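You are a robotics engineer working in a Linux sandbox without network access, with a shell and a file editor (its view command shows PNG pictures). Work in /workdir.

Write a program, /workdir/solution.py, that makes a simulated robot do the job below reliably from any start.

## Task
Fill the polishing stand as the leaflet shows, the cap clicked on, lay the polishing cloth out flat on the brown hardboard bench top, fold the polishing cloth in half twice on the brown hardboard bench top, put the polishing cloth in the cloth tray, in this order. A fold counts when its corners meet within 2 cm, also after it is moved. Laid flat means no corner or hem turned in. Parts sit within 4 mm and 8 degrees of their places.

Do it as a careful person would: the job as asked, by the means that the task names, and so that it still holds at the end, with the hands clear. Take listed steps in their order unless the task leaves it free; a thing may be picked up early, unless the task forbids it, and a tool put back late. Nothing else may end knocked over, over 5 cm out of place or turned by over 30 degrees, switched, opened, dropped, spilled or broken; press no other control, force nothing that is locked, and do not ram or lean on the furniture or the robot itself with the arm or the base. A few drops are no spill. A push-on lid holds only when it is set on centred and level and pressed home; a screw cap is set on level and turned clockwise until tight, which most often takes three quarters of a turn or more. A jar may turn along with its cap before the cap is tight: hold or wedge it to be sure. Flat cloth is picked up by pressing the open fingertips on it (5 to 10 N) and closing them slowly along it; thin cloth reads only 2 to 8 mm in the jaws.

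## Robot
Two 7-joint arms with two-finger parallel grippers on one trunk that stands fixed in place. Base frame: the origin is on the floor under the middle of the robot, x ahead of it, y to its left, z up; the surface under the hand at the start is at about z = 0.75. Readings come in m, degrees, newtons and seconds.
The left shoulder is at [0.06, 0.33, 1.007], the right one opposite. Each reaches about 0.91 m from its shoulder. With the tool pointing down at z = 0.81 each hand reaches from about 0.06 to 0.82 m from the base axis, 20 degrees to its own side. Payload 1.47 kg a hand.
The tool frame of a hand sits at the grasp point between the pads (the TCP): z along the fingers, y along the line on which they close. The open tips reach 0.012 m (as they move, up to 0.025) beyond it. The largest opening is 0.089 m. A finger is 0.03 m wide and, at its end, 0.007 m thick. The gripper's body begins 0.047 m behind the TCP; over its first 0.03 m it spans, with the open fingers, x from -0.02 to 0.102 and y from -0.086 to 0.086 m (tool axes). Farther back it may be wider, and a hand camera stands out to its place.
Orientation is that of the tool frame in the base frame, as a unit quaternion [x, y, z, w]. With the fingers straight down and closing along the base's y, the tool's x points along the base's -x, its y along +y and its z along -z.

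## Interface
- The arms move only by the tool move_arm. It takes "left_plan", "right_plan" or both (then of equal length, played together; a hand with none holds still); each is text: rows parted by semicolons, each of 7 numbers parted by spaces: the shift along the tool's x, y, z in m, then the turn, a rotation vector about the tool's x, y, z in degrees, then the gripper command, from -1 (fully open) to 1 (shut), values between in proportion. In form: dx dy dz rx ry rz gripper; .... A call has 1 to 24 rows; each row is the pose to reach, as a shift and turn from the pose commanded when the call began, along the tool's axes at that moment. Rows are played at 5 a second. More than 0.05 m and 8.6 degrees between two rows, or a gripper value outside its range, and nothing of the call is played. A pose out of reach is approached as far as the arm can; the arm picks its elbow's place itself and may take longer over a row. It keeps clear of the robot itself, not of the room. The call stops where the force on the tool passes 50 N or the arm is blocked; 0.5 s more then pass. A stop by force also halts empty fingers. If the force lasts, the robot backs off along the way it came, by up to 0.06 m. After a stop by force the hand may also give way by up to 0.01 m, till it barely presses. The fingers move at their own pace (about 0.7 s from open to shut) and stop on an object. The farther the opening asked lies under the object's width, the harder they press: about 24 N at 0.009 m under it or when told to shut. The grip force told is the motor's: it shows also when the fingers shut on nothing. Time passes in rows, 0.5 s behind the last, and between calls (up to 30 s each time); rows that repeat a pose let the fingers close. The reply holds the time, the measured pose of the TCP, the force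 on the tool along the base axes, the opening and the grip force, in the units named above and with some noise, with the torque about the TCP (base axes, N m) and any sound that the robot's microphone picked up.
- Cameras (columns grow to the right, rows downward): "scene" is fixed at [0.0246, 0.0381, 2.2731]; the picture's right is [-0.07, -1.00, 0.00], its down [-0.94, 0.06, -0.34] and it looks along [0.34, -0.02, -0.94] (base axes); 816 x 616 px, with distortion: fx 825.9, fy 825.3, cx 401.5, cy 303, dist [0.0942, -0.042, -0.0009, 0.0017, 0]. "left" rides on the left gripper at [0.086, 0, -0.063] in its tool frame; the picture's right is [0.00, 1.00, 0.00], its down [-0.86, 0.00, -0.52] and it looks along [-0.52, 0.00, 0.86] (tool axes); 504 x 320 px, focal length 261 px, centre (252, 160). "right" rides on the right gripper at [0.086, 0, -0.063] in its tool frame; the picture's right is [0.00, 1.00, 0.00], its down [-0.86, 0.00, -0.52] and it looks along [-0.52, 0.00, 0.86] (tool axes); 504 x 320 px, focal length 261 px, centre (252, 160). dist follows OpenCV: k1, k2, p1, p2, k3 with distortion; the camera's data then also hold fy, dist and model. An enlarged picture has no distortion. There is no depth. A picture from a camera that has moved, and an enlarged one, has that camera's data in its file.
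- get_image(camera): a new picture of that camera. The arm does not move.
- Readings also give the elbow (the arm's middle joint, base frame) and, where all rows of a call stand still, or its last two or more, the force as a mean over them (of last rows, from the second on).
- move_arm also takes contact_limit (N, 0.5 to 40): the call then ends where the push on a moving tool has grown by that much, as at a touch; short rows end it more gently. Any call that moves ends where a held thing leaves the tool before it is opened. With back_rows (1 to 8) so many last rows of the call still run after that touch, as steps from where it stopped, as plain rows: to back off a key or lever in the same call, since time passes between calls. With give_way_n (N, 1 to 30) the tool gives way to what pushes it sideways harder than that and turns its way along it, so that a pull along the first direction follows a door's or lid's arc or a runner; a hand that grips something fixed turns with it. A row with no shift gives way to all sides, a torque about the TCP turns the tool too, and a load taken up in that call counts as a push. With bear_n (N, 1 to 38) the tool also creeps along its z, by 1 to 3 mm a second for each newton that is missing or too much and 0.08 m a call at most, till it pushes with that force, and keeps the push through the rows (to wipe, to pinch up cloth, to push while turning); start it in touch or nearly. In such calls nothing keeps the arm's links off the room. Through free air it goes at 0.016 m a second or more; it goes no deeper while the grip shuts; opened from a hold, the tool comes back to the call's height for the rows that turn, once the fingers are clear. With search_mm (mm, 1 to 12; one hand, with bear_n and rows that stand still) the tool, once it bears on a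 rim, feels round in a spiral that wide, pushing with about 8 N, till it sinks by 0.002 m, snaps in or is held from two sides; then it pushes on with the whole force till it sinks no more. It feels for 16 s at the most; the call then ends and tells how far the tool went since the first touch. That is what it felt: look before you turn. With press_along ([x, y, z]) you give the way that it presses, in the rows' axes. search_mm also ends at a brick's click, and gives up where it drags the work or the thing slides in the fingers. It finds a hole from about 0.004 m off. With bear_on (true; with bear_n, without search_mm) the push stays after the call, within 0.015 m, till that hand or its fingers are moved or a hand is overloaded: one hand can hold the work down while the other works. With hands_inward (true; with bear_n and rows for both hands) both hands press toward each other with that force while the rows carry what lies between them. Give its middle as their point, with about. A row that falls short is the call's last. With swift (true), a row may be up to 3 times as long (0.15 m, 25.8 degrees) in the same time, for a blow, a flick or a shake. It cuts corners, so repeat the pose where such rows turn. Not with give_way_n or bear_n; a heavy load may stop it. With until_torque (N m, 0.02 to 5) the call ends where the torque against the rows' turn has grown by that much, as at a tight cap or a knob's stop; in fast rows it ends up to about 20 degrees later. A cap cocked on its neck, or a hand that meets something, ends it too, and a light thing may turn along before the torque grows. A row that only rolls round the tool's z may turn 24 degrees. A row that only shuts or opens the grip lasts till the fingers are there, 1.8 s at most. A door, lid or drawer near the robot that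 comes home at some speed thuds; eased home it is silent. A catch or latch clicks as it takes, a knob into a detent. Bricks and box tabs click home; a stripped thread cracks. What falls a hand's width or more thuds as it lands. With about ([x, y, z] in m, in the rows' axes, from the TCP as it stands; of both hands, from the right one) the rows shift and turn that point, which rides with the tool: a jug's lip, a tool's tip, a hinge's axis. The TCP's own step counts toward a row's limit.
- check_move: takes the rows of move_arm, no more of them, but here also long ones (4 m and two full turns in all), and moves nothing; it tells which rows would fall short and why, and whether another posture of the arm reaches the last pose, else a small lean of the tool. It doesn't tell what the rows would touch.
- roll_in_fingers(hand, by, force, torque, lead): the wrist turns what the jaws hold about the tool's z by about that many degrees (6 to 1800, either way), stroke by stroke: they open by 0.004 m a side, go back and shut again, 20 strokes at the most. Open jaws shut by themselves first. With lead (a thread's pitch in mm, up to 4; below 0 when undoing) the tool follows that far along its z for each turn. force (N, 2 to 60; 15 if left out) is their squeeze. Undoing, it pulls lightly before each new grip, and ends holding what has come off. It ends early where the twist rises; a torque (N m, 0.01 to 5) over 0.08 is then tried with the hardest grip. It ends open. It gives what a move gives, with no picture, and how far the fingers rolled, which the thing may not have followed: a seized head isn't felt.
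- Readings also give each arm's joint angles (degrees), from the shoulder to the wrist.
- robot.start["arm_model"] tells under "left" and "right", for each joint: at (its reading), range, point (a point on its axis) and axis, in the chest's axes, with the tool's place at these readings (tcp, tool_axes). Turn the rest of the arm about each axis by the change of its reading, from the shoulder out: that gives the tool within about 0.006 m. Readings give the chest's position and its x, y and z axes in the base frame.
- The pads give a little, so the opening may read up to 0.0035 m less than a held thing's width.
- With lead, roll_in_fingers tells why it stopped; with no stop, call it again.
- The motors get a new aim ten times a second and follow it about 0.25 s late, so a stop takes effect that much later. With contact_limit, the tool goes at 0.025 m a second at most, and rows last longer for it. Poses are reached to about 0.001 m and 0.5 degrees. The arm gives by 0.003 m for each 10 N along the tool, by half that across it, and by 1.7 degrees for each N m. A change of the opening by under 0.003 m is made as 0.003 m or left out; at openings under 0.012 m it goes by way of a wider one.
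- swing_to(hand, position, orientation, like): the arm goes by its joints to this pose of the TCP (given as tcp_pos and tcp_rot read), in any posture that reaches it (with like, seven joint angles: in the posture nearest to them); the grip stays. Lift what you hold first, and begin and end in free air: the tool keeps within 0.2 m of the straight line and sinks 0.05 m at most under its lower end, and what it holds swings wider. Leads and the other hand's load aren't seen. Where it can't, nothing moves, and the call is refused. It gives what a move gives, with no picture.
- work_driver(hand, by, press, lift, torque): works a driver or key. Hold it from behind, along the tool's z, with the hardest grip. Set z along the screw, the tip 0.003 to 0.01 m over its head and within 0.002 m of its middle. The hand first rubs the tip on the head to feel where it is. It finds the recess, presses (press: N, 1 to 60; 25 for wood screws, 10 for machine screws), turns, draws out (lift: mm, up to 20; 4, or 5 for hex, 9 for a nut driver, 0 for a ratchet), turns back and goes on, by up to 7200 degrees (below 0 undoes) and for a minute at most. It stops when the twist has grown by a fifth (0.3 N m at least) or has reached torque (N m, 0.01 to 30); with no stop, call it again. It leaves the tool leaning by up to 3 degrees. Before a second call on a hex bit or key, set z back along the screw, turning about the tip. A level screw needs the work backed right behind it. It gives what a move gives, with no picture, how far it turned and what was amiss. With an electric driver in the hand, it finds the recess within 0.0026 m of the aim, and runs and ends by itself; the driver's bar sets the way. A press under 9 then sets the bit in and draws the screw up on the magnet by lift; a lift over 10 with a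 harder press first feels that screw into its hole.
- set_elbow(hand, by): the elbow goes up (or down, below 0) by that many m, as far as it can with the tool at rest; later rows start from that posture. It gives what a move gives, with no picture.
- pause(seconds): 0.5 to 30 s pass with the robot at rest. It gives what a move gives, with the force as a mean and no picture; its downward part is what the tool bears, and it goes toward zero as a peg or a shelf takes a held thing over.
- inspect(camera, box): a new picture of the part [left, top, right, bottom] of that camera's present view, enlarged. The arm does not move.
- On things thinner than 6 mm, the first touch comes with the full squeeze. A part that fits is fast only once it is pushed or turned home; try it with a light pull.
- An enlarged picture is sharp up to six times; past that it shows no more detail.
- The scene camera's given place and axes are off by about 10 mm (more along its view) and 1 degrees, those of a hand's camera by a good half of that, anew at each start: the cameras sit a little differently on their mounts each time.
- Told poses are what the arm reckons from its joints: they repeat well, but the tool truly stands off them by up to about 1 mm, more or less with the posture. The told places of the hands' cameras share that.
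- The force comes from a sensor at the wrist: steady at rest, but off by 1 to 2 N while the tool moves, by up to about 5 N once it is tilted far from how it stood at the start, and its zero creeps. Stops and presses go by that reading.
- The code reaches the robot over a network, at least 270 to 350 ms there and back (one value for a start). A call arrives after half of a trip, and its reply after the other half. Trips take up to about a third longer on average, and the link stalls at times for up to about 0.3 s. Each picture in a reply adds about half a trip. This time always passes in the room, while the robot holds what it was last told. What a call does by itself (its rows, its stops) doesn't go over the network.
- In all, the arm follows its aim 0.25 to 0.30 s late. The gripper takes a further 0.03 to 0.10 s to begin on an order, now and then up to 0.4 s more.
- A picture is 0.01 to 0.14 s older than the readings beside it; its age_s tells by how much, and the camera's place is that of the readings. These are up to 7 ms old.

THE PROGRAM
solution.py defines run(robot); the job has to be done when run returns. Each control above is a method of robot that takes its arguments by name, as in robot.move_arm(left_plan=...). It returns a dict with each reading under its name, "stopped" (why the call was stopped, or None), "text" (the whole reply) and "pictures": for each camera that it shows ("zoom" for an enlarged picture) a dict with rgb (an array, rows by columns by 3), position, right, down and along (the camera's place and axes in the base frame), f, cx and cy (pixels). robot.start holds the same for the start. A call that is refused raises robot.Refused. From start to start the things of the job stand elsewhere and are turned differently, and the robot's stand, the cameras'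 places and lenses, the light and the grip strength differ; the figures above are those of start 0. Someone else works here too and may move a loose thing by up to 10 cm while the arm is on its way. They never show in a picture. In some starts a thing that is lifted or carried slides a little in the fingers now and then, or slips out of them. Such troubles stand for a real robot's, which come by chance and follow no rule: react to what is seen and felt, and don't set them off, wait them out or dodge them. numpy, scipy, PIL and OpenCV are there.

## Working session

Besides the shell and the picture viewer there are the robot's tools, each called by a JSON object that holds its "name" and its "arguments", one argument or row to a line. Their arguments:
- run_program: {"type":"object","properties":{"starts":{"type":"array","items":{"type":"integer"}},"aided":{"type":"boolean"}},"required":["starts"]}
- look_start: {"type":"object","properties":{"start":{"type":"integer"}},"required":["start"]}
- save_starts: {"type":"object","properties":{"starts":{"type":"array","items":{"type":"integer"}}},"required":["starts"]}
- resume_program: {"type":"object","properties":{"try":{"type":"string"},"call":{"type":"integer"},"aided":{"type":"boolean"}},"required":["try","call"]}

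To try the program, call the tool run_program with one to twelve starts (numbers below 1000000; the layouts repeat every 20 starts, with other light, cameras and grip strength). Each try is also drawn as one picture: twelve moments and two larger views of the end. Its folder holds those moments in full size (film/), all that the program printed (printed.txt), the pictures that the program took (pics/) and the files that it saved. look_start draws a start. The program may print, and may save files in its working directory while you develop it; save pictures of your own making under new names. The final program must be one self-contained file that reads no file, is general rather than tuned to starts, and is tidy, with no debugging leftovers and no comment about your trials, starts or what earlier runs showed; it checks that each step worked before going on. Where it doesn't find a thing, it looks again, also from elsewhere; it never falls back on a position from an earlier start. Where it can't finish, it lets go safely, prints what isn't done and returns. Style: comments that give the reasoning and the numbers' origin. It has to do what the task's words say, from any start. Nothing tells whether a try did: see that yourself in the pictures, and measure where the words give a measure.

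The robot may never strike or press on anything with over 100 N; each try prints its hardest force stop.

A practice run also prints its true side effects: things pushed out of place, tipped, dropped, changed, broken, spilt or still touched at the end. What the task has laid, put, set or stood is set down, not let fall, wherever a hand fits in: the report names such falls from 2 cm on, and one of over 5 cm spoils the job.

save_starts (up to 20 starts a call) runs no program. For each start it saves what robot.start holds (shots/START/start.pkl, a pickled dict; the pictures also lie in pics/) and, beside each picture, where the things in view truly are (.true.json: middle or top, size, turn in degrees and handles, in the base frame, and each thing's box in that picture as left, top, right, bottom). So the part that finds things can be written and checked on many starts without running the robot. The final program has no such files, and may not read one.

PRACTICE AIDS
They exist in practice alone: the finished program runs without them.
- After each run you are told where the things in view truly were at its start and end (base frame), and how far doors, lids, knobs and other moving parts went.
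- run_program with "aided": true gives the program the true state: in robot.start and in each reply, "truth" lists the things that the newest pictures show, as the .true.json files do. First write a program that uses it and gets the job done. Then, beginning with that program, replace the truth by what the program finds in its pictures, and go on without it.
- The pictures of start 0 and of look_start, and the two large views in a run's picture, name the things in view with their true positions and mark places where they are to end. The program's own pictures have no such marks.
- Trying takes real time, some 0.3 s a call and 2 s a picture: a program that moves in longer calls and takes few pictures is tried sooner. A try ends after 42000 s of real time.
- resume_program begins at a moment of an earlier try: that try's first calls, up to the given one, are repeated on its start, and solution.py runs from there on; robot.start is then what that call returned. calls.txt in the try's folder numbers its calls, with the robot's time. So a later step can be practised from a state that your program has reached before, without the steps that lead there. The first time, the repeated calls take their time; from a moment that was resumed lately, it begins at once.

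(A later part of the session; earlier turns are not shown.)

```bash
cd /workdir && cat src/60_hands.py src/70_cloth.py
```

```text
# ----------------------------------------------------------------------------
# Two hands on the cloth
# ----------------------------------------------------------------------------

PRESS = 7.0             # N on the open fingertips for a pinch: the middle of what the task advises
SLIDE = 3.0             # N on shut fingertips to slide the cloth: it clings to them far more than to the bench
ONE_LAYER = 0.0012      # a pinch of one layer reads 2 to 3 mm, an empty one 0
CROSSING = 0.14         # fingertips over the bench on the way: above the capped bottle
POISED = 0.075          # and before they go down: above a heap of cloth


class Stance:
    """Both hands' places as figures that can be blended without the hands crossing.

    middle: between the fingertips; height: theirs over the bench; angle: the turn of the
    line from right to left, 0 when they are side by side; half: half their distance;
    yaws and pitches: of the left and the right tool, the yaws not wrapped.
    """

    def __init__(self, middle, height, angle, half, yaws, pitches=(0.0, 0.0)):
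        self.middle, self.height, self.angle, self.half = np.array(middle, float), height, angle, half
        self.yaws, self.pitches = np.array(yaws, float), np.array(pitches, float)

    @classmethod
    def on(cls, left, right, yaws=(0.0, 0.0)):
        return cls((left + right) / 2, 0.0, wrap(heading(left - right) - 90), np.linalg.norm(left - right) / 2, yaws)

    def but(self, **changes):
        return Stance(**{**vars(self), **changes})

    def turned(self, by, middle):
        return self.but(middle=middle, angle=self.angle + by, yaws=self.yaws + by)

    def toward(self, other, share):
        return Stance(**{name: value + share * (vars(other)[name] - value) for name, value in vars(self).items()})

    @property
    def spots(self):
        return [self.middle + side * self.half * direction(self.angle + 90) for side in (1, -1)]


def blended(stances, count=4):
    return [a.toward(b, (k + 1) / count) for a, b in zip(stances, stances[1:]) for k in range(count)]


class Hands:
    """The moves that all work on the cloth is made of."""

    def __init__(self, rig, bench, obstacles):
        self.rig, self.bench, self.z = rig, bench, bench.z
        self.arms = rig.arms
        self.obstacles = obstacles

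    def poses(self, stance, opening=0.0):
        return {arm: arm.leaning(at(xy, self.z + stance.height), tool(yaw, pitch), opening)
                for arm, xy, yaw, pitch in zip(self.arms, stance.spots, stance.yaws, stance.pitches)}

    def room(self, p, R, opening):
        return clearance(hand_boxes(opening), p, R, self.obstacles)

    def pitch_for(self, arm, xy, yaw, opening, start=0.0):
        """The least pitch with which a hand can press both fingertips on a spot, or None.

        Only pitch keeps the two tips level, so no other lean will do for a pinch.
        """
        across = direction(yaw + 90) * (opening / 2 + 0.007)
        if abs(yaw - arm.azimuth(xy)) > 150 or self.bench.margin([xy + across, xy - across]) < 0.008:
            return None
        for pitch in start + np.array([0, 6, -6, 12, -12, 18, -18]):
            R = tool(yaw, pitch)
            p = at(xy, self.z) - tip_reach(opening) * R[:, 2]
            if min(self.room(p, R, opening), self.room(p + 0.03 * UP, R, opening)) > 0.006 and arm.bends(p, R):
                return pitch
        return None

    def allows(self, stances, opening=0.0):
        """Whether the hands can take these stances, clear of each other and of all that stands about."""
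        if any(abs(yaw - arm.azimuth(xy)) > 152 for stance in stances
               for arm, xy, yaw in zip(self.arms, stance.spots, stance.yaws)):
            return False
        for stance in stances:
            poses = self.poses(stance, opening)
            left, right = [arm.spheres(p, R, opening) for arm, (p, R) in poses.items()]
            if left is None or right is None or any(self.room(p, R, opening) < 0.004 for p, R in poses.values()):
                return False
            if (spatial.distance.cdist(left[:, :3], right[:, :3]) - left[:, 3:] - right[:, 3]).min() < 0.012:
                return False
        return True

    def approach(self, grip):
        """The way from side by side to just over a grip; the hands turn before they close in."""
        wide = grip.but(height=CROSSING, half=max(grip.half, 0.13))
        return blended([Stance(grip.middle, 0.25, 0.0, 0.15, (0, 0)), wide], 3) + [
            grip.but(height=CROSSING - 0.02), grip.but(height=POISED)]

    def can_take(self, grip, opening=0.0):
        return self.allows([grip] + self.approach(grip)[::-1], opening)

    def glide(self, stances, step=0.03, opening=None):
        ways = [self.poses(stance, opening or 0.0) for stance in stances]
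        return self.rig.follow({arm: [(*poses[arm], opening) for poses in ways] for arm in self.arms}, step, onward=True)

    def shift(self, moves, step=0.015, **options):
        """Move {arm: [(shift, opening), ...]} from where the hands are, without turning."""
        return self.rig.follow({arm: [(arm.p + shift, None, opening) for shift, opening in way]
                                for arm, way in moves.items()}, step, onward=True, **options)

    def land(self, spots, force):
        """Bring the fingertips down on {arm: xy} and let them bear; False if they meet something hard first."""
        moves = {}
        for arm, xy in spots.items():
            sink = lowest(finger_boxes(arm.width), arm.p, arm.R) - self.z - 0.012
            moves[arm] = [(at(xy - arm.tip[:2], -sink), None)]
        stop = self.shift(moves, 0.01)
        if stop or any(np.linalg.norm(arm.force) > 12 for arm in spots):
            log("   no landing", stop, *[arm.force for arm in spots])  #D
            return False
        self.rig.stay(spots, 6, onward=True, bear_n=force)
        return True

    def slide(self, stances, step=0.014):
        """Move bearing fingertips through stances; where a hand leans, its lowest edge keeps its height."""
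        fingers, ways = finger_boxes(0.0), [self.poses(stance) for stance in stances]
        paths = {}
        for arm in self.arms:
            level = lowest(fingers, arm.p, arm.R)
            paths[arm] = [(at(p, level - lowest(fingers, at(p, 0), R)), R, None) for p, R in (way[arm] for way in ways)]
        return self.rig.follow(paths, step, onward=True, bear_n=SLIDE)

    def pinch(self, spots, force=PRESS):
        """Press the open fingertips on {arm: xy} and close them slowly; returns the hands that hold cloth."""
        if not self.land(spots, force):
            return []
        log("   landed", *["%s h %.1f F %.0f" % (a.name[0], 1000 * (a.tip[2] - self.z), a.force[2]) for a in spots])  #D
        self.rig.follow({arm: [(None, None, opening) for opening in np.linspace(arm.grip, 0, 7)[1:]] for arm in spots},
                        onward=True, bear_n=force)
        log("   pinch", *["%s w %.1f" % (a.name[0], a.width * 1000) for a in spots])  #D
        return [arm for arm in spots if arm.width > ONE_LAYER]

    def hold(self, least=ONE_LAYER):
        return all(arm.width > least for arm in self.arms)

    def unpinch(self, opening):
        """Undo a pinch: open again while pressing, which draws the pleat out."""
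        if self.land({arm: arm.tip[:2] for arm in self.arms}, SLIDE):
            self.rig.follow({arm: [(None, None, w) for w in np.linspace(arm.grip, opening, 7)[1:]] for arm in self.arms},
                            onward=True, bear_n=PRESS)
        self.withdraw(self.arms, opening)

    def withdraw(self, arms, opening=None):
        """Open, if asked to, and draw the fingers out upward."""
        if opening is not None and any(arm.grip < opening - 0.003 for arm in arms):
            self.shift({arm: [(0.003 * UP, (arm.grip + opening) / 2)] + [(0.004 * UP, opening)] * 2 for arm in arms})
        paths = {}
        for arm in arms:
            back = arm.p - 0.03 * arm.R[:, 2]
            paths[arm] = [(back, None, None), (arm.drawn_in(back + 0.05 * UP, arm.R), None, None)]
        self.rig.follow(paths, 0.02, onward=True)

    def stretch(self, most):
        """Draw the hands apart until the cloth between them is taut; returns half their distance."""
        left, right = self.arms
        apart = unit(at(left.p - right.p, 0))
        for _ in range(4):
            gap, pull = np.linalg.norm(left.tip - right.tip), (right.force - left.force) @ apart / 2
            # The wrists' force readings are good to about a newton.
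            if gap > most - 0.002 or pull > 1.25:
                break
            self.shift({left: [(apart * (most - gap) / 2, None)], right: [(apart * (gap - most) / 2, None)]},
                       0.004, contact_limit=1.5)
        gap, pull = np.linalg.norm(left.tip - right.tip), (right.force - left.force) @ apart / 2
        log("   taut at %.0f pull %.1f w %.1f %.1f" % (1000 * gap, pull, 1000 * left.width, 1000 * right.width))  #D
        # Each newton of pull has stretched cloth and arms by about a millimetre.
        return (gap - 0.001 * max(pull, 0)) / 2
# ----------------------------------------------------------------------------
# The cloth's place of work
# ----------------------------------------------------------------------------

# Camera x, y from the stand's, yaw and pitch for looking over the right arm's side.
TRAY_SURVEY = [(0.42, -0.35, 60, 25), (0.50, -0.45, 95, 10), (0.56, -0.45, 15, 38), (0.47, -0.60, 0, 27),
               (0.54, -0.75, -25, 38), (0.50, -0.75, -70, 10)]


class Workplace:
    """The free part of the bench between the stand and the tray, and the cloth on it."""

    def __init__(self, rig, bench, stand, standing):
        self.rig, self.bench, self.z = rig, bench, bench.z
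        self.left, self.right = rig.arms
        self.stand, self.standing = stand, standing
        self.hands = Hands(rig, bench, standing)
        self.tray = self.fixtures = self.site = None

    def begin(self):
        """Calibrate the right camera, find the tray and choose where to work."""
        self.rig.park(self.left)
        self.search_tray()
        self.choose_site()

    def search_tray(self):
        for turned in (0, 15, -15):
            views = self.rig.views_from(self.right, [
                camera_pose([x, self.stand.T[1, 3] + y, self.z + SURVEY_HEIGHT - 0.04 * (k % 2)], yaw + turned, pitch)
                for k, (x, y, yaw, pitch) in enumerate(TRAY_SURVEY)], self.z + 0.25)
            mount, _, agreed = fit_mount(views, self.z, 0.0003)
            log("right mount", mount, agreed)  #D
            if agreed >= 30:
                self.right.mount = mount
            for view in views:
                view.correct(self.right.mount)
            self.bench.add(views)
            if self.find_tray(views):
                return
        raise Trouble("the tray was not found")

    def look_at_tray(self):
        """Find the tray anew, as it may have been moved; returns the outline of the cloth in or near it."""
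        self.rig.park(self.left)
        for _ in range(2):
            centre = self.tray.T[:2, 3]
            views = self.rig.views_from(self.right, [
                camera_pose(at(centre + side * 0.06 * Y - 0.02 * X, self.z + 0.4), 0, 27) for side in (1, -1)], self.z + 0.2)
            if self.find_tray(views):
                break
            self.search_tray()
        return Outline(views, Chart(centre - 0.42, centre + 0.42, 0.001), self.z + TRAY_FLOOR)

    def beyond_tray(self, points):
        """How far places lie outside the tray's floor; below zero inside."""
        return np.abs((points - self.tray.T[:2, 3]) @ self.tray.T[:2, :2]).max(axis=-1) - (TRAY_HALF - 0.004)

    def find_tray(self, views):
        beside = self.bench.chart.points(0)[..., 1] < self.stand.T[1, 3] - 0.3
        T, rating = find_fixture(TRAY, [view.besides("yellow") for view in views],
                                 self.bench.chart, self.z, self.bench.top * beside)
        log("tray", T[:2, 3], heading(T[:, 0]), rating)  #D
        if rating > 0.25:
            self.tray = Thing(TRAY, T)
            walls = [polyline(rectangle([0, 0], half, half, z), 0.004)[0]
                     for half in (TRAY_HALF, TRAY_HALF - 0.004) for z in np.linspace(0.002, TRAY_TOP, 6)]
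            walls = moved(T, np.concatenate(walls))
            self.hands.obstacles = np.concatenate([self.standing, walls])
            self.fixtures = spatial.cKDTree(np.concatenate([self.stand.cloud, walls])[:, :2])
        return rating > 0.25

    def choose_site(self):
        """The middle of the square in which the flat cloth has the most room and is best within reach."""
        things = [self.stand.cloud[::5], self.tray.cloud[::20], self.bench.leaflet[self.bench.leaflet[:, 2] < self.z + 0.02]]

        def merit(xy):
            corners = rectangle(xy, SIDE / 2, SIDE / 2, 0)[:, :2]
            reach = [np.linalg.norm(corner - arm.shoulder) for corner, arm in
                     zip(corners, (self.right, self.right, self.left, self.left))]
            stand, tray, leaflet = [np.abs(points[:, :2] - xy).max(axis=1).min() - SIDE / 2 for points in things]
            margins = np.array([self.bench.margin(corners) - 0.015, stand - 0.005, tray, leaflet + 0.01,
                                min(reach) - 0.19, 0.77 - max(reach)])
            return -np.exp(-margins / 0.015).sum()

        middle = self.stand.T[:2, 3] + [-0.09, -0.335]
        self.site = max((middle + offset for offset in itertools.product(np.arange(-0.05, 0.06, 0.01),
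                                                                         np.arange(-0.06, 0.06, 0.005))), key=merit)
        log("site", self.site, self.site - middle, merit(self.site))  #D

    @property
    def edge(self):
        """The x of the bench's front edge."""
        return next(x for x in np.arange(self.site[0], 0, -0.002) if self.bench.margin([x, self.site[1]]) < 0.002)

    def look(self, centre=None, z=None):
        """The cloth's outline from both hands' cameras; they move if it is not all in view."""
        centre = first = self.site if centre is None else centre
        for aside in (None, (0, 0), (0, -0.15), (0, 0.15), (0.1, 0), (0, 0)):
            self.rig.travel({arm: (*camera_pose(at(centre + side * 0.14 * Y, self.z + 0.45), 0, 24), OPEN)
                             for arm, side in ((self.left, 1), (self.right, -1))}, self.z + CROSSING + 0.03, ROW_STEP)
            outline = Outline([self.rig.look(arm) for arm in self.rig.arms],
                              Chart(centre - 0.42, centre + 0.42, 0.001), z or self.z)
            found = outline.area > 0.08 * SIDE ** 2
            if found and (outline.whole or aside is not None):
                return outline
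            centre = np.clip(outline.middle, first - 0.15, first + 0.15) if found else first + (aside or 0)
        raise Trouble("the cloth was not found")

    def in_place(self, outline, spots):
        """Whether the cloth still lies under the hands as it was seen; someone may have moved it."""
        arm = max(spots, key=lambda arm: arm is self.right)
        lost, gained = outline.differs(self.rig.look(arm), spots[arm], self.z)
        log("   differs %.2f %.2f" % (lost, gained))  #D
        return lost < 0.15

    def poise(self, outline, stance, opening):
        """Go over a stance; returns {arm: xy} to come down on, or nothing if the cloth is not there."""
        spots = dict(zip(self.rig.arms, stance.spots))
        stop = self.hands.glide(self.hands.approach(stance), 0.04, opening)
        log("   poised", stop) if stop else None  #D
        return spots if not stop and self.in_place(outline, spots) else {}

    def run_up(self, last, toward, longest):
        """How far behind the hands' last stance hanging cloth can come down on the bare bench."""
        hem = np.linspace(*last.but(half=last.half + 0.03).spots, 20)
        for far in np.arange(longest, 0, -0.005):
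            line = hem - far * toward
            if self.bench.margin(line) > 0.01 and self.fixtures.query(line)[0].min() > 0.005:
                return far
        return 0.0

    def steer(self, outline, start, way):
        """Slide the cloth under two fingertips so that `start` on it passes the way's (place, turn) pairs.

        The cloth is stiff enough in its plane to follow as a whole. False if the hands cannot do it.
        """
        hands, total = self.hands, way[-1][1]
        grips = []
        for angle, ahead, half, outward in itertools.product(range(-90, 91, 15), (0.035, 0.0, 0.07), (0.09, 0.06), (0, 90)):
            # Pressing on the far half leaves the near hem free to pass over the bench's edge.
            grip = Stance(start + ahead * direction(-total), 0.0, angle, half, (angle + outward, angle - outward))
            if min(outline.depth(xy) for xy in grip.spots) > 0.015 and (outward or half > 0.08):
                grips.append((abs(angle + total / 2) + 500 * abs(ahead - 0.035) + 1000 * (0.09 - half) + outward / 3, grip))
        for _, grip in sorted(grips, key=lambda entry: entry[0])[:40]:
            stances = [grip.turned(by, xy + spun(grip.middle - start, by)) for xy, by in way]
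            if self.bench.margin([s.spots for s in stances]) > 0.022 and hands.allows(stances) and hands.can_take(grip):
                break
        else:
            log("  no way to steer")  #D
            return False
        log("  steer by %.0f angle %.0f half %.2f" % (total, grip.angle, grip.half), grip.yaws, grip.middle - start)  #D
        spots = self.poise(outline, grip, 0.0)
        if spots and hands.land(spots, SLIDE):
            stop = hands.slide(blended([grip] + stances, 2))
            log("   slid", stop, self.left.force, self.right.force)  #D
        hands.withdraw(self.rig.arms)
        return True

    def recentre(self, outline, by=0.0):
        return self.steer(outline, outline.middle, [((outline.middle + self.site) / 2, by / 2), (self.site, by)])
```

```bash
cd /workdir && cat src/72_flatten.py src/74_fold.py src/76_stow.py src/90_run.py
```

```text
# ----------------------------------------------------------------------------
# Laying the cloth out flat
# ----------------------------------------------------------------------------

# A corner is pinched along its diagonal, so far in that the outer finger is wholly on the cloth.
CORNER_OPENING, CORNER_INSET = 0.055, 0.047
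# Fingertips behind their last place and over the bench while they lay hanging cloth down. Its
# low hem touches first and is dragged for some centimetres, which draws the sheet straight.
LAY_OPEN = [(0.345, 0.27), (0.28, 0.235), (0.16, 0.14), (0.04, 0.045), (0.0, 0.022)]
HANG = 0.33             # fingertips over the bench when the cloth hangs free from two corners
NEARLY_OPEN = 0.78      # from this share of its area on, what is amiss lies along the hems


class Spreader:
    """Opens the heap by lifting, then combs out turned corners and pulls out pleats."""

    def __init__(self, place):
        self.place, self.hands, self.rig, self.z = place, place.hands, place.rig, place.z
        self.spoiled = []                  # places where a pinch has failed or has just let go

    def flatten(self):
        """Work on the cloth until it lies flat; returns its outline."""
        lifts, done = 0, []
        for _ in range(40):
            outline = self.place.look()
            # After much tidying, a waviness that is too slight for a turned corner will do.
            if outline.is_flat(0.007 if len(done) < 5 else 0.011):
                return outline
            if self.place.beyond_tray(outline.points).min() < -0.02:
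                self.gather(outline)
                continue
            if outline.share > NEARLY_OPEN and len(done) < 8 and self.tidy(outline, done):
                lifts, self.spoiled = 0, []
                continue
            lifts, done = lifts + 1, []
            if lifts % 6 and self.spread(outline):
                continue
            if np.linalg.norm(outline.middle - self.place.site) < 0.03 or not self.place.recentre(outline):
                self.gather(outline)
        raise Trouble("the cloth does not lie flat")

    # Lifting

    def doubt(self, corner):
        return corner.flaw + 3.0 * sum(np.linalg.norm(corner.xy - xy) < 0.05 for xy in self.spoiled)

    def pairs(self, outline):
        """Pairs of corners, anticlockwise, the likeliest ends of one hem first."""
        pairs = []
        for a, b in itertools.permutations(outline.corners, 2):
            chord, way = b.xy - a.xy, (b.way - a.way) % outline.length
            if 0.1 < np.linalg.norm(chord) < SIDE + 0.013 and way < 0.42:
                between = [c.flaw for c in outline.corners if 0.03 < (c.way - a.way) % outline.length < way - 0.03]
                cost = (self.doubt(a) + self.doubt(b) + 1.5 * (2 - (a.after - b.before) @ unit(chord))
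                        + 2 * max(0.0, 2.5 - min(between, default=9)) + 20 * max(0.0, way - SIDE - 0.02)
                        + 20 * max(0.0, 0.2 - way))
                pairs.append((cost, a, b))
        return sorted(pairs, key=lambda pair: pair[0])

    def corner_grips(self, arm, corner, end, angle):
        """A hand's ways to pinch a corner: cost, spot, yaw, pitch, and its yaw when the cloth is laid.

        `end` is the corner's inward direction then, and `angle` the turn from there back to now.
        """
        grips = []
        for deeper, turned, side in itertools.product((0.0, 0.02), (0, 25, -25), (90, -90)):
            xy, last = corner.xy + (CORNER_INSET + deeper) * corner.inward, wrap(end + side + turned)
            yaw = last + angle + wrap(heading(corner.inward) + side + turned - last - angle)
            pitch = self.hands.pitch_for(arm, xy, yaw, CORNER_OPENING)
            if pitch is not None:
                grips.append((abs(turned) / 30 + 40 * deeper + abs(pitch) / 30 + abs(yaw - arm.azimuth(xy)) / 600,
                              xy, yaw, pitch, last))
        return sorted(grips, key=lambda grip: grip[0])[:3]

    def spread_plans(self, outline):
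        """Ways to take two corners and lay the cloth down by them, with their costs.

        With `sense` 1 the hands end near the robot, with -1 far from it. They turn with the
        cloth so that the same face stays up: a corner that is rolled over ends up turned in.
        """
        for (cost, a, b), sense in itertools.product(self.pairs(outline)[:8], (1, -1)):
            corners = (a, b)[::sense]
            angle = Stance.on(corners[0].xy, corners[1].xy).angle
            if abs(angle) > 110:
                continue
            for left, right in itertools.product(*[
                    self.corner_grips(arm, corner, 90 - 90 * sense - 45 * sense * hand, angle)
                    for arm, corner, hand in zip(self.rig.arms, corners, (1, -1))]):
                costs, spots, yaws, pitches, ends = zip(left, right)
                # Turning far in the air tangles a heap, and toward the robot there is more room to drag it.
                yield (cost + sum(costs) + (1 - outline.share) * (abs(angle) / 35 + 1.0 - sense),
                       Stance.on(*spots, yaws).but(pitches=pitches), ends, sense)

    def spread(self, outline):
        """Lift the cloth by two corners and lay it down by dragging; False if no two can be taken."""
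        hands, place = self.hands, self.place
        for cost, grip, ends, sense in sorted(self.spread_plans(outline), key=lambda plan: plan[0])[:40]:
            last = Stance(place.site - sense * (SIDE / 2 - 0.033) * X, LAY_OPEN[-1][1], 0.0, 0.123, ends)
            start = place.run_up(last, -sense * X, LAY_OPEN[0][0])
            hang = last.but(middle=last.middle + sense * start * X, height=HANG, half=grip.half)
            lift = [grip.toward(hang, share).but(height=min(HANG, 0.08 + 0.4 * share)) for share in np.arange(1, 7) / 6]
            if hands.can_take(grip, CORNER_OPENING) and hands.allows(lift + [last]):
                break
        else:
            log("  no way to spread")  #D
            return False
        log("  spread cost %.1f sense %d angle %.0f" % (cost, sense, grip.angle), grip.yaws, ends, grip.pitches, *grip.spots)  #D
        if self.take_corners(outline, grip):
            stop = hands.glide(lift)
            half = hands.stretch(0.275) if hands.hold() else last.half
            stop = hands.glide([last.but(middle=last.middle + sense * min(far, start) * X, height=height, half=half)
                                for far, height in LAY_OPEN])
            log("   laid", stop, *[arm.width for arm in self.rig.arms])  #D
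            self.spoiled = [arm.tip[:2] for arm in self.rig.arms]
            self.release_corners({arm: unit(arm.R[:2, 1] * np.sign(arm.R[:2, 1] @ (side * Y - sense * X)))
                                  for arm, side in zip(self.rig.arms, (1, -1))})
        return True

    def take_corners(self, outline, grip):
        """Pinch with both hands and lift a little; an empty hand tries once more, further in."""
        hands, spots = self.hands, self.place.poise(outline, grip, CORNER_OPENING)
        holding = hands.pinch(spots) if spots else []
        if len(holding) == 1:
            arm = self.rig.other(holding[0])
            inward = arm.R[:2, 1] * np.sign(arm.R[:2, 1] @ (outline.middle - spots[arm]))
            hands.shift({arm: [(0.03 * UP, 0.02), (at(0.012 * inward, 0.03), 0.065)]})
            hands.pinch({arm: spots[arm] + 0.012 * inward})
        if spots and hands.hold():
            hands.glide([grip.but(height=0.03), grip.but(height=0.08)], 0.02)
            if hands.hold():
                return True
            log("   lost on lifting", *[arm.width for arm in self.rig.arms])  #D
            hands.glide([grip.but(height=0.03)], 0.015)
        else:
            self.spoiled += [xy for arm, xy in spots.items() if arm.width <= ONE_LAYER]
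        hands.withdraw(self.rig.arms, 0.045)
        return False

    def release_corners(self, outward):
        """Set the pinched corners down and iron the pleats out as the fingers open.

        Coming down inward makes the loose tips trail outward. Then the inner
        fingers stay, while the outer ones draw the corners flat.
        """
        hands = self.hands
        hands.shift({arm: [(at(-0.012 * out, self.z + 0.007 - lowest(finger_boxes(0.0), arm.p, arm.R)), None)]
                     for arm, out in outward.items()}, 0.008)
        self.rig.stay(outward, 4, onward=True, bear_n=SLIDE)
        moves = {}
        for arm, out in outward.items():
            far = next((far for far in np.arange(0.045, 0, -0.005)
                        if hands.room(arm.p + at(out * far, 0), arm.R, CORNER_OPENING) > 0.004
                        and self.place.bench.margin(arm.tip[:2] + out * (far + 0.035)) > 0.005), 0.0)
            moves[arm] = ([(at(out * min(opening / 2, far), 0), opening) for opening in np.linspace(0, CORNER_OPENING, 8)[1:]]
                          + [(at(out * far, 0), None)])
        hands.shift(moves, 0.006, bear_n=SLIDE)
        hands.withdraw(list(outward))

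    def gather(self, outline):
        """Lift the cloth by one corner and trail it over the bench, which shakes out folds and bares others."""
        hands, place = self.hands, self.place
        options = []
        for corner, arm, side, deeper in itertools.product(outline.corners, self.rig.arms, (90, -90, 45, -45), (0, 0.03)):
            xy, yaw = corner.xy + (CORNER_INSET + deeper) * corner.inward, heading(corner.inward) + side
            yaw = arm.azimuth(xy) + wrap(yaw - arm.azimuth(xy))
            options.append((self.doubt(corner) + (abs(side) < 90) + 75 * deeper + abs(yaw - arm.azimuth(xy)) / 300
                            + 2 * np.linalg.norm(xy - arm.shoulder), arm, xy, yaw))
        options += [(99, arm, outline.middle, yaw) for arm in self.rig.arms for yaw in (0, 45, -45, 90, -90)]
        for _, arm, xy, yaw in sorted(options, key=lambda option: option[0]):
            pitch = hands.pitch_for(arm, xy, yaw, 0.065)
            if pitch is not None:
                break
        else:
            raise Trouble("the cloth is out of reach")
        log("  gather", arm.name, xy, yaw, pitch)  #D
        self.rig.park(self.rig.other(arm))
        self.rig.travel({arm: (*arm.leaning(at(xy, self.z + POISED), tool(yaw, pitch), 0.065), 0.065)},
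                        self.z + CROSSING + 0.02)
        self.spoiled.append(xy)
        if place.in_place(outline, {arm: xy}) and hands.pinch({arm: xy}):
            site, end = place.site, place.site - 0.13 * X
            way = [(xy, 0.1), ((xy + site) / 2, 0.3), (site + 0.1 * X, 0.44), (site + 0.12 * X, 0.33),
                   (site, 0.15), (end + 0.02 * X, 0.04), (end, 0.02)]
            self.rig.follow({arm: [(*arm.leaning(at(spot, self.z + height), tool(yaw * max(0, 1 - k / 2))), None)
                                   for k, (spot, height) in enumerate(way)]}, 0.03, onward=True)
            self.spoiled = [end]
        hands.withdraw([arm], 0.05)

    # Tidying

    def tidy(self, outline, done):
        """Pull if all corners lie bare, else comb. `done` lists (turn or None for a pull, share before)."""
        spin = wrap(heading(outline.box[1] - outline.box[0]), 90)
        gaps = {quarter: outline.gap(spin + 45 + 90 * quarter) for quarter in range(4)}     # from far left, anticlockwise
        turns = [by for by, _ in done if by is not None]
        futile = bool(done) and outline.share < done[-1][1] + 0.012
        pulled = [by is None for by, _ in done[-2:]]
        log("  tidy gaps", [round(1000 * gap) for gap in gaps.values()], "futile", futile)  #D
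        if max(gaps.values()) == 0 and not (futile and pulled == [True, True]) and self.pull(outline):
            done.append((None, outline.share))
            return True
        # The worst corner is brought to the front; a hem that is turned in shows only as a lack of length.
        _, _, length, width = outline.axes(X)
        worst = max(gaps, key=gaps.get)
        by = {0: 90, 3: -90}.get(worst, 0) if gaps[worst] else 0 if length < width else 90
        if by == 0 and turns[-1:] == [0] and (futile or len(turns) > 1 and turns[-2] == 0):
            by = 90 if gaps[0] >= gaps[3] else -90
        if by and not gaps[worst]:
            by = next((last for last in turns[::-1] if last), by)
        done.append((by, outline.share))
        return self.comb(outline, by - spin, max(gaps[worst], (SIDE - min(length, width)) / 1.4))

    def comb(self, outline, by, gap):
        """Turn the cloth, slide its near hem out over the bench's edge, and draw it back.

        What was folded under drops open out there, and the edge strokes it out on the way back.
        """
        place, edge = self.place, self.place.edge
        middle, _, length, _ = outline.axes(direction(-by))
        # A corner's flap reaches 1.4 times the gap that it leaves under the hem.
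        overhang = float(np.clip(1.4 * gap + 0.03, 0.055, 0.085))
        # The cloth turns where its corners keep farthest from the stand and the tray.
        pivot = max((np.array([edge + 0.16, y]) for y in place.site[1] + np.arange(-0.05, 0.055, 0.005)),
                    key=lambda xy: min(place.fixtures.query(xy)[0], 0.235) - 0.01 * abs(xy[1] - place.site[1]))
        turning = [(pivot, by * share) for share in np.linspace(0, 1, 5)] if abs(by) > 20 else []
        out = np.array([edge + length / 2 - overhang, pivot[1]])
        back = np.array([edge + 0.035 + SIDE - length / 2, place.site[1]])
        log("  comb by %.0f overhang %.0f" % (by, 1000 * overhang))  #D
        return place.steer(outline, middle, turning + [(out, by), (out, by), (back, by)])

    def pull(self, outline):
        """Press the two corners of the shorter diagonal down and slide them to where a flat square has them."""
        hands, quad, middle = self.hands, outline.quad, outline.quad.mean(axis=0)
        spin = heading(sum(spun(corner - middle, -90 * k) for k, corner in enumerate(quad)))
        goals = np.array([middle + (SIDE / math.sqrt(2) + 0.004) * direction(spin + 90 * k) for k in range(4)])
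        first = int(outline.diagonals.argmin())
        ends = sorted((first, first + 2), key=lambda k: -quad[k][1])
        start = Stance.on(*[quad[k] + 0.03 * unit(middle - quad[k]) for k in ends])
        end = Stance.on(*[goals[k] + 0.03 * unit(middle - quad[k]) for k in ends])
        if self.place.bench.margin(start.spots + end.spots) < 0.02:
            return False
        for yaws in itertools.product((0, 45, -45, 90, -90), repeat=2):
            if hands.allows([end.but(yaws=yaws)]) and hands.can_take(start.but(yaws=yaws)):
                break
        else:
            return False
        log("  pull", *[(1000 * (goals[k] - quad[k])).round() for k in ends])  #D
        spots = self.place.poise(outline, start.but(yaws=yaws), 0.0)
        if spots and hands.land(spots, SLIDE):
            hands.slide([end.but(yaws=yaws)], 0.006)
        hands.withdraw(self.rig.arms)
        return True
# ----------------------------------------------------------------------------
# Folding the cloth
# ----------------------------------------------------------------------------

LAY_FOLDED = [(0.23, 0.165), (0.23, 0.145), (0.15, 0.11), (0.03, 0.035), (0.0, 0.016)]     # like LAY_OPEN


class Fold:
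    """How a fold is made.

    opening, force: of the pinch; grasp: the least that it reads when it has all layers;
    inset: of the fingers' middle from the cloth's edge. Laid to one side, the upper half
    takes the inner bend and comes out longer, which pinching off the middle by `bias` makes up for.
    lays: for each angle of the hands, the direction to lay the cloth down in and what that costs.
    """

    def __init__(self, opening, force, grasp, inset, bias, lays):
        self.opening, self.force, self.grasp, self.inset, self.bias, self.lays = opening, force, grasp, inset, bias, lays


# The first crease ends up pointing away from the robot, so that the hands are side by side for the second.
FIRST = Fold(0.05, PRESS, ONE_LAYER, 0.019, 0.0055, {-90: (-90, 0), 90: (-90, 0), -75: (-75, 0), 60: (-120, 20), 45: (-135, 30)})
SECOND = Fold(0.075, 10.0, 0.0034, 0.022, 0.007, {0: (180, 30), 15: (195, 20), 30: (210, 10), 45: (225, 0)})


class Folder:
    """Folds by pinching both ends of a middle line, lifting so that the halves hang, and laying them to one side."""

    def __init__(self, place):
        self.place, self.hands, self.rig = place, place.hands, place.rig
        self.crease = -X                   # where the last crease lies, seen from the cloth's middle

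    def plans(self, outline, fold):
        """Costs, grips, the hands' lean and their last angle."""
        quad = outline.quad
        middles = (quad + np.roll(quad, -1, axis=0)) / 2
        for k, sides in itertools.product(range(4), itertools.product((90, -90), repeat=2)):
            middle, along = (middles[k] + middles[k - 2]) / 2, unit(middles[k] - middles[k - 2])
            # The second crease runs across the cloth, between its long sides.
            if fold is SECOND and outline.sides[k] < outline.sides[k - 1]:
                continue
            grip = Stance.on(*[middle + sense * along * (outline.extent(middle, sense * along) - fold.inset)
                               for sense in (1, -1)])
            grip = grip.but(yaws=grip.angle + np.array(sides))
            hands = list(zip(self.rig.arms, grip.spots, grip.yaws))
            twist = sum(abs(yaw - arm.azimuth(xy)) for arm, xy, yaw in hands)
            stretch = max(0.0, *(np.linalg.norm(xy - arm.shoulder) - 0.68 for arm, xy, _ in hands))
            # Leaning helps where the wrists would come too close to each other or to a forearm.
            for angle, lean in itertools.product(fold.lays, (0, -3, -7, 12)):
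                if abs(grip.angle) < 120 and abs(angle - grip.angle) < 100:
                    toward, cost = fold.lays[angle]
                    bias = fold.bias * direction(toward - angle + grip.angle)
                    yield (cost + twist / 5 + 600 * stretch + abs(angle - grip.angle) + 4 * abs(lean),
                           grip.but(middle=grip.middle - bias), lean, angle)

    def plan(self, outline, fold):
        """The grip, the stances that lay the cloth down and their direction; None if there is no way."""
        hands, place = self.hands, self.place
        for _, grip, lean, angle in sorted(self.plans(outline, fold), key=lambda plan: plan[0]):
            pitches = [hands.pitch_for(arm, xy, yaw, fold.opening, lean)
                       for arm, xy, yaw in zip(self.rig.arms, grip.spots, grip.yaws)]
            if None in pitches:
                continue
            grip, toward = grip.but(pitches=pitches), direction(fold.lays[angle][0])
            last = grip.turned(angle - grip.angle, place.site + 0.06 * toward)
            start = place.run_up(last, toward, LAY_FOLDED[0][0])
            lay = [last.but(middle=last.middle - min(far, start) * toward, height=height) for far, height in LAY_FOLDED]
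            lay = blended([grip.but(height=0.17), lay[0]], 3) + lay[1:]
            if start > 0.16 and hands.can_take(grip, fold.opening) and hands.allows(lay):
                log("  fold angle %.0f to %.0f start %.3f" % (grip.angle, angle, start), grip.yaws, grip.pitches, *grip.spots)  #D
                return grip, lay, toward
        log("  no way to fold")  #D
        return None

    def fold(self, outline, fold):
        """One attempt at a fold; the next look tells what came of it."""
        hands, plan = self.hands, self.plan(outline, fold)
        if plan is None:
            long = max(outline.box[1] - outline.box[0], outline.box[2] - outline.box[1], key=np.linalg.norm)
            self.place.recentre(outline, -wrap(heading(long), 90 if fold is FIRST else 180))
            return
        grip, lay, toward = plan
        self.crease = toward
        spots = self.place.poise(outline, grip, fold.opening)
        if not spots:
            return hands.withdraw(self.rig.arms)
        hands.pinch(spots, fold.force)
        if hands.hold(fold.grasp):
            hands.glide([grip.but(height=0.03), grip.but(height=0.06)], 0.012)
            log("   lifted", *[arm.width for arm in self.rig.arms])  #D
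        if not hands.hold(fold.grasp - 0.0004):
            return hands.unpinch(fold.opening)
        hands.glide([grip.but(height=0.17)], 0.015)
        half = hands.stretch(2 * grip.half + 0.008)
        stop = hands.glide([stance.but(half=half) for stance in lay], 0.018)
        log("   laid", stop, *[arm.width for arm in self.rig.arms])  #D
        # The trailing fingers stay while the grip opens, then push the standing crease over as they leave.
        hands.shift({arm: [(at(0.015 * toward, 0.002), 0.03), (at(0.03 * toward, 0.004), None),
                           (at(0.06 * toward, 0.004), None)] for arm in self.rig.arms}, 0.01)
        hands.withdraw(self.rig.arms)
# ----------------------------------------------------------------------------
# Putting the cloth in the tray
# ----------------------------------------------------------------------------

SCOOP_LEAN = 25         # degrees: one finger goes under the crease, the other comes down on top
SCOOP_OPENING = 0.05
ALL_LAYERS = 0.0045     # four layers read 6 mm and more


class Stower:
    """Takes the folded cloth by its last crease, which holds all layers, and tows it over the tray's wall."""

    def __init__(self, place):
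        self.place, self.hands, self.rig, self.z = place, place.hands, place.rig, place.z
        self.arm = place.right

    def pose(self, xy, yaw, height, lean, spin, opening):
        """The tool's pose with the inner edge of its lower fingertip at a place, and the wrist toward `yaw`."""
        R = turn(at(direction(yaw + 90), 0), lean) @ tool(yaw + spin)
        lower = R[:, 1] * np.sign(R[:2, 1] @ direction(yaw))
        tip = at(xy, self.z + height + 0.007 * math.sin(math.radians(lean)))
        return tip - lower * opening / 2 - tip_reach(opening) * R[:, 2], R

    def trail(self, start, yaw):
        """Places, headings, heights and leans for fingertips that tow the cloth into the tray, as a car tows a trailer."""
        tray = self.place.tray.T
        centre = tray[:2, 3]
        axis = max((direction(heading(tray[:, 0]) + 90 * k) for k in range(4)), key=lambda axis: axis @ (centre - start))
        goal = centre + 0.062 * axis
        gate = centre - min(0.16, 0.7 * (centre - start) @ axis) * axis
        share = np.linspace(0, 1, 200)[:, None]
        handles = [start, start + 0.05 * direction(yaw), gate, gate, goal]
        path = sum(math.comb(4, k) * share ** k * (1 - share) ** (4 - k) * handle for k, handle in enumerate(handles))
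        axle, way, gone = start - 0.11 * direction(yaw), [], 0.0
        for before, xy in zip(path, path[1:]):
            axle, gone = xy + 0.11 * unit(axle - xy), gone + np.linalg.norm(xy - before)
            left = np.linalg.norm(goal - xy)
            # The hand straightens up at the end, or its links would come down on the far wall.
            way.append((xy, heading(xy - axle), min(0.075, 0.004 + 1.2 * gone, TRAY_FLOOR + 0.006 + 0.6 * left),
                        min(SCOOP_LEAN, 10 + 200 * left)))
        return way[3::8] + way[-1:]

    def stow(self, outline, crease):
        """One attempt; `crease` is about the direction from the cloth's middle to its last crease."""
        rig, arm, hands = self.rig, self.arm, self.hands
        middle, out, _, _ = outline.axes(crease)
        edge = middle + out * outline.extent(middle, out)
        before, under = edge + 0.008 * out, edge - 0.012 * out
        way = self.trail(under, heading(out))
        spin = min((90, -90), key=lambda spin: max(abs(wrap(yaw + spin - arm.azimuth(xy))) for xy, yaw, *_ in way))

        def pose(xy, height, opening=SCOOP_OPENING):
            return *self.pose(xy, heading(out), height, SCOOP_LEAN, spin, opening), opening

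        rig.travel({arm: pose(before, 0.06)}, self.z + CROSSING, ROW_STEP)
        if not self.place.in_place(outline, {arm: edge}):
            return
        rig.go(arm, *pose(before, 0.008), step=0.01)
        rig.go(arm, *pose(before, -0.004), step=0.002, contact_limit=2)
        height = arm.p[2] - pose(before, 0)[0][2] + 0.0006
        rig.follow({arm: [pose(before, height), pose(under, height)]}, 0.008, onward=True)
        rig.follow({arm: [pose(under, height, opening) for opening in np.linspace(SCOOP_OPENING, 0.01, 7)[1:]]
                    + [(*pose(under, height, 0.008)[:2], 0.0)] * 2}, onward=True)
        log("  scoop h %.1f w %.1f" % (1000 * height, 1000 * arm.width))  #D
        if arm.width > ALL_LAYERS:
            stop = rig.follow({arm: [(*self.pose(*point, spin, 0.006), 0.0) for point in way]}, 0.012, onward=True)
            log("  trailed", stop, arm.width)  #D
        hands.shift({arm: [(at(0.008 * direction(heading(-arm.R[:, 2])), 0), 0.022)] * 2}, 0.005)
        hands.withdraw([arm])
# ----------------------------------------------------------------------------
# The job
# ----------------------------------------------------------------------------


def fold_twice(place, folder, outline):
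    """Fold the flat cloth twice; returns its outline then, or None if it has to be laid out anew."""
    for times, fold in ((1, FIRST), (2, SECOND)):
        for _ in range(4):
            folder.fold(outline, fold)
            outline = place.look()
            # A pinch that has missed leaves the cloth as it was.
            if not (outline.is_flat(0.011) if times == 1 else outline.is_folded(1)):
                break
        if not outline.is_folded(times):
            return None
    return outline


def put_away(place, crease):
    """Put the folded cloth in the tray; False if it has come unfolded or lies on the wall."""
    for _ in range(4):
        place.look_at_tray()
        outline = place.look()
        if not outline.is_folded(2) or place.beyond_tray(outline.points).min() < 0:
            return False
        crease = Stower(place).stow(outline, crease)
        outline = place.look_at_tray()
        if outline.is_folded(2) and place.beyond_tray(outline.points).max() < 0.006:
            return True
    return False


def do_cloth(place, steps):
    """Lay out, fold and put away; whatever goes wrong on the way, it is begun again from the flat cloth."""
    spreader, folder = Spreader(place), Folder(place)
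    for _ in range(4):
        steps[:] = ["laying the cloth flat", "folding it", "putting it in the tray"]
        outline = spreader.flatten()
        del steps[0]
        if fold_twice(place, folder, outline):
            del steps[0]
            if put_away(place, folder.crease):
                del steps[0]
                return
    raise Trouble("the cloth does not stay folded")


def clear_hands(rig):
    """Set down whatever a hand still holds, and take both up out of the way."""
    for arm in rig.arms:
        if arm.grip < 0.002 < arm.width:
            rig.go(arm, at(arm.p, BENCH_HEIGHT), step=0.005, contact_limit=3)
            rig.set_grip(arm, min(arm.width + 0.02, OPEN), 2)
        rig.go(arm, arm.drawn_in(at(arm.p, max(arm.p[2], BENCH_HEIGHT + 0.2)), arm.R), step=0.02)
    for arm in rig.arms:
        rig.park(arm)


def run(robot):
    rig, bench = Rig(robot), Bench()
    steps = ["filling the stand", "laying the cloth flat", "folding it", "putting it in the tray"]
    try:
        rig.swing(rig.right, at(rig.right.shoulder + [0.29, -0.02], 1.1), tool(0))
        kit = Kit(rig, bench)
        kit.begin()
        Filler(kit).fill()
        kit.cloth = np.zeros((0, 3))
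        place = Workplace(rig, bench, kit.stand, kit.obstacles(None))
        del steps[0]
        place.begin()
        do_cloth(place, steps)
    except (Trouble, robot.Refused) as trouble:
        print("Stopped because %s. Not done: %s." % (trouble, ", ".join(steps)))
    clear_hands(rig)
```

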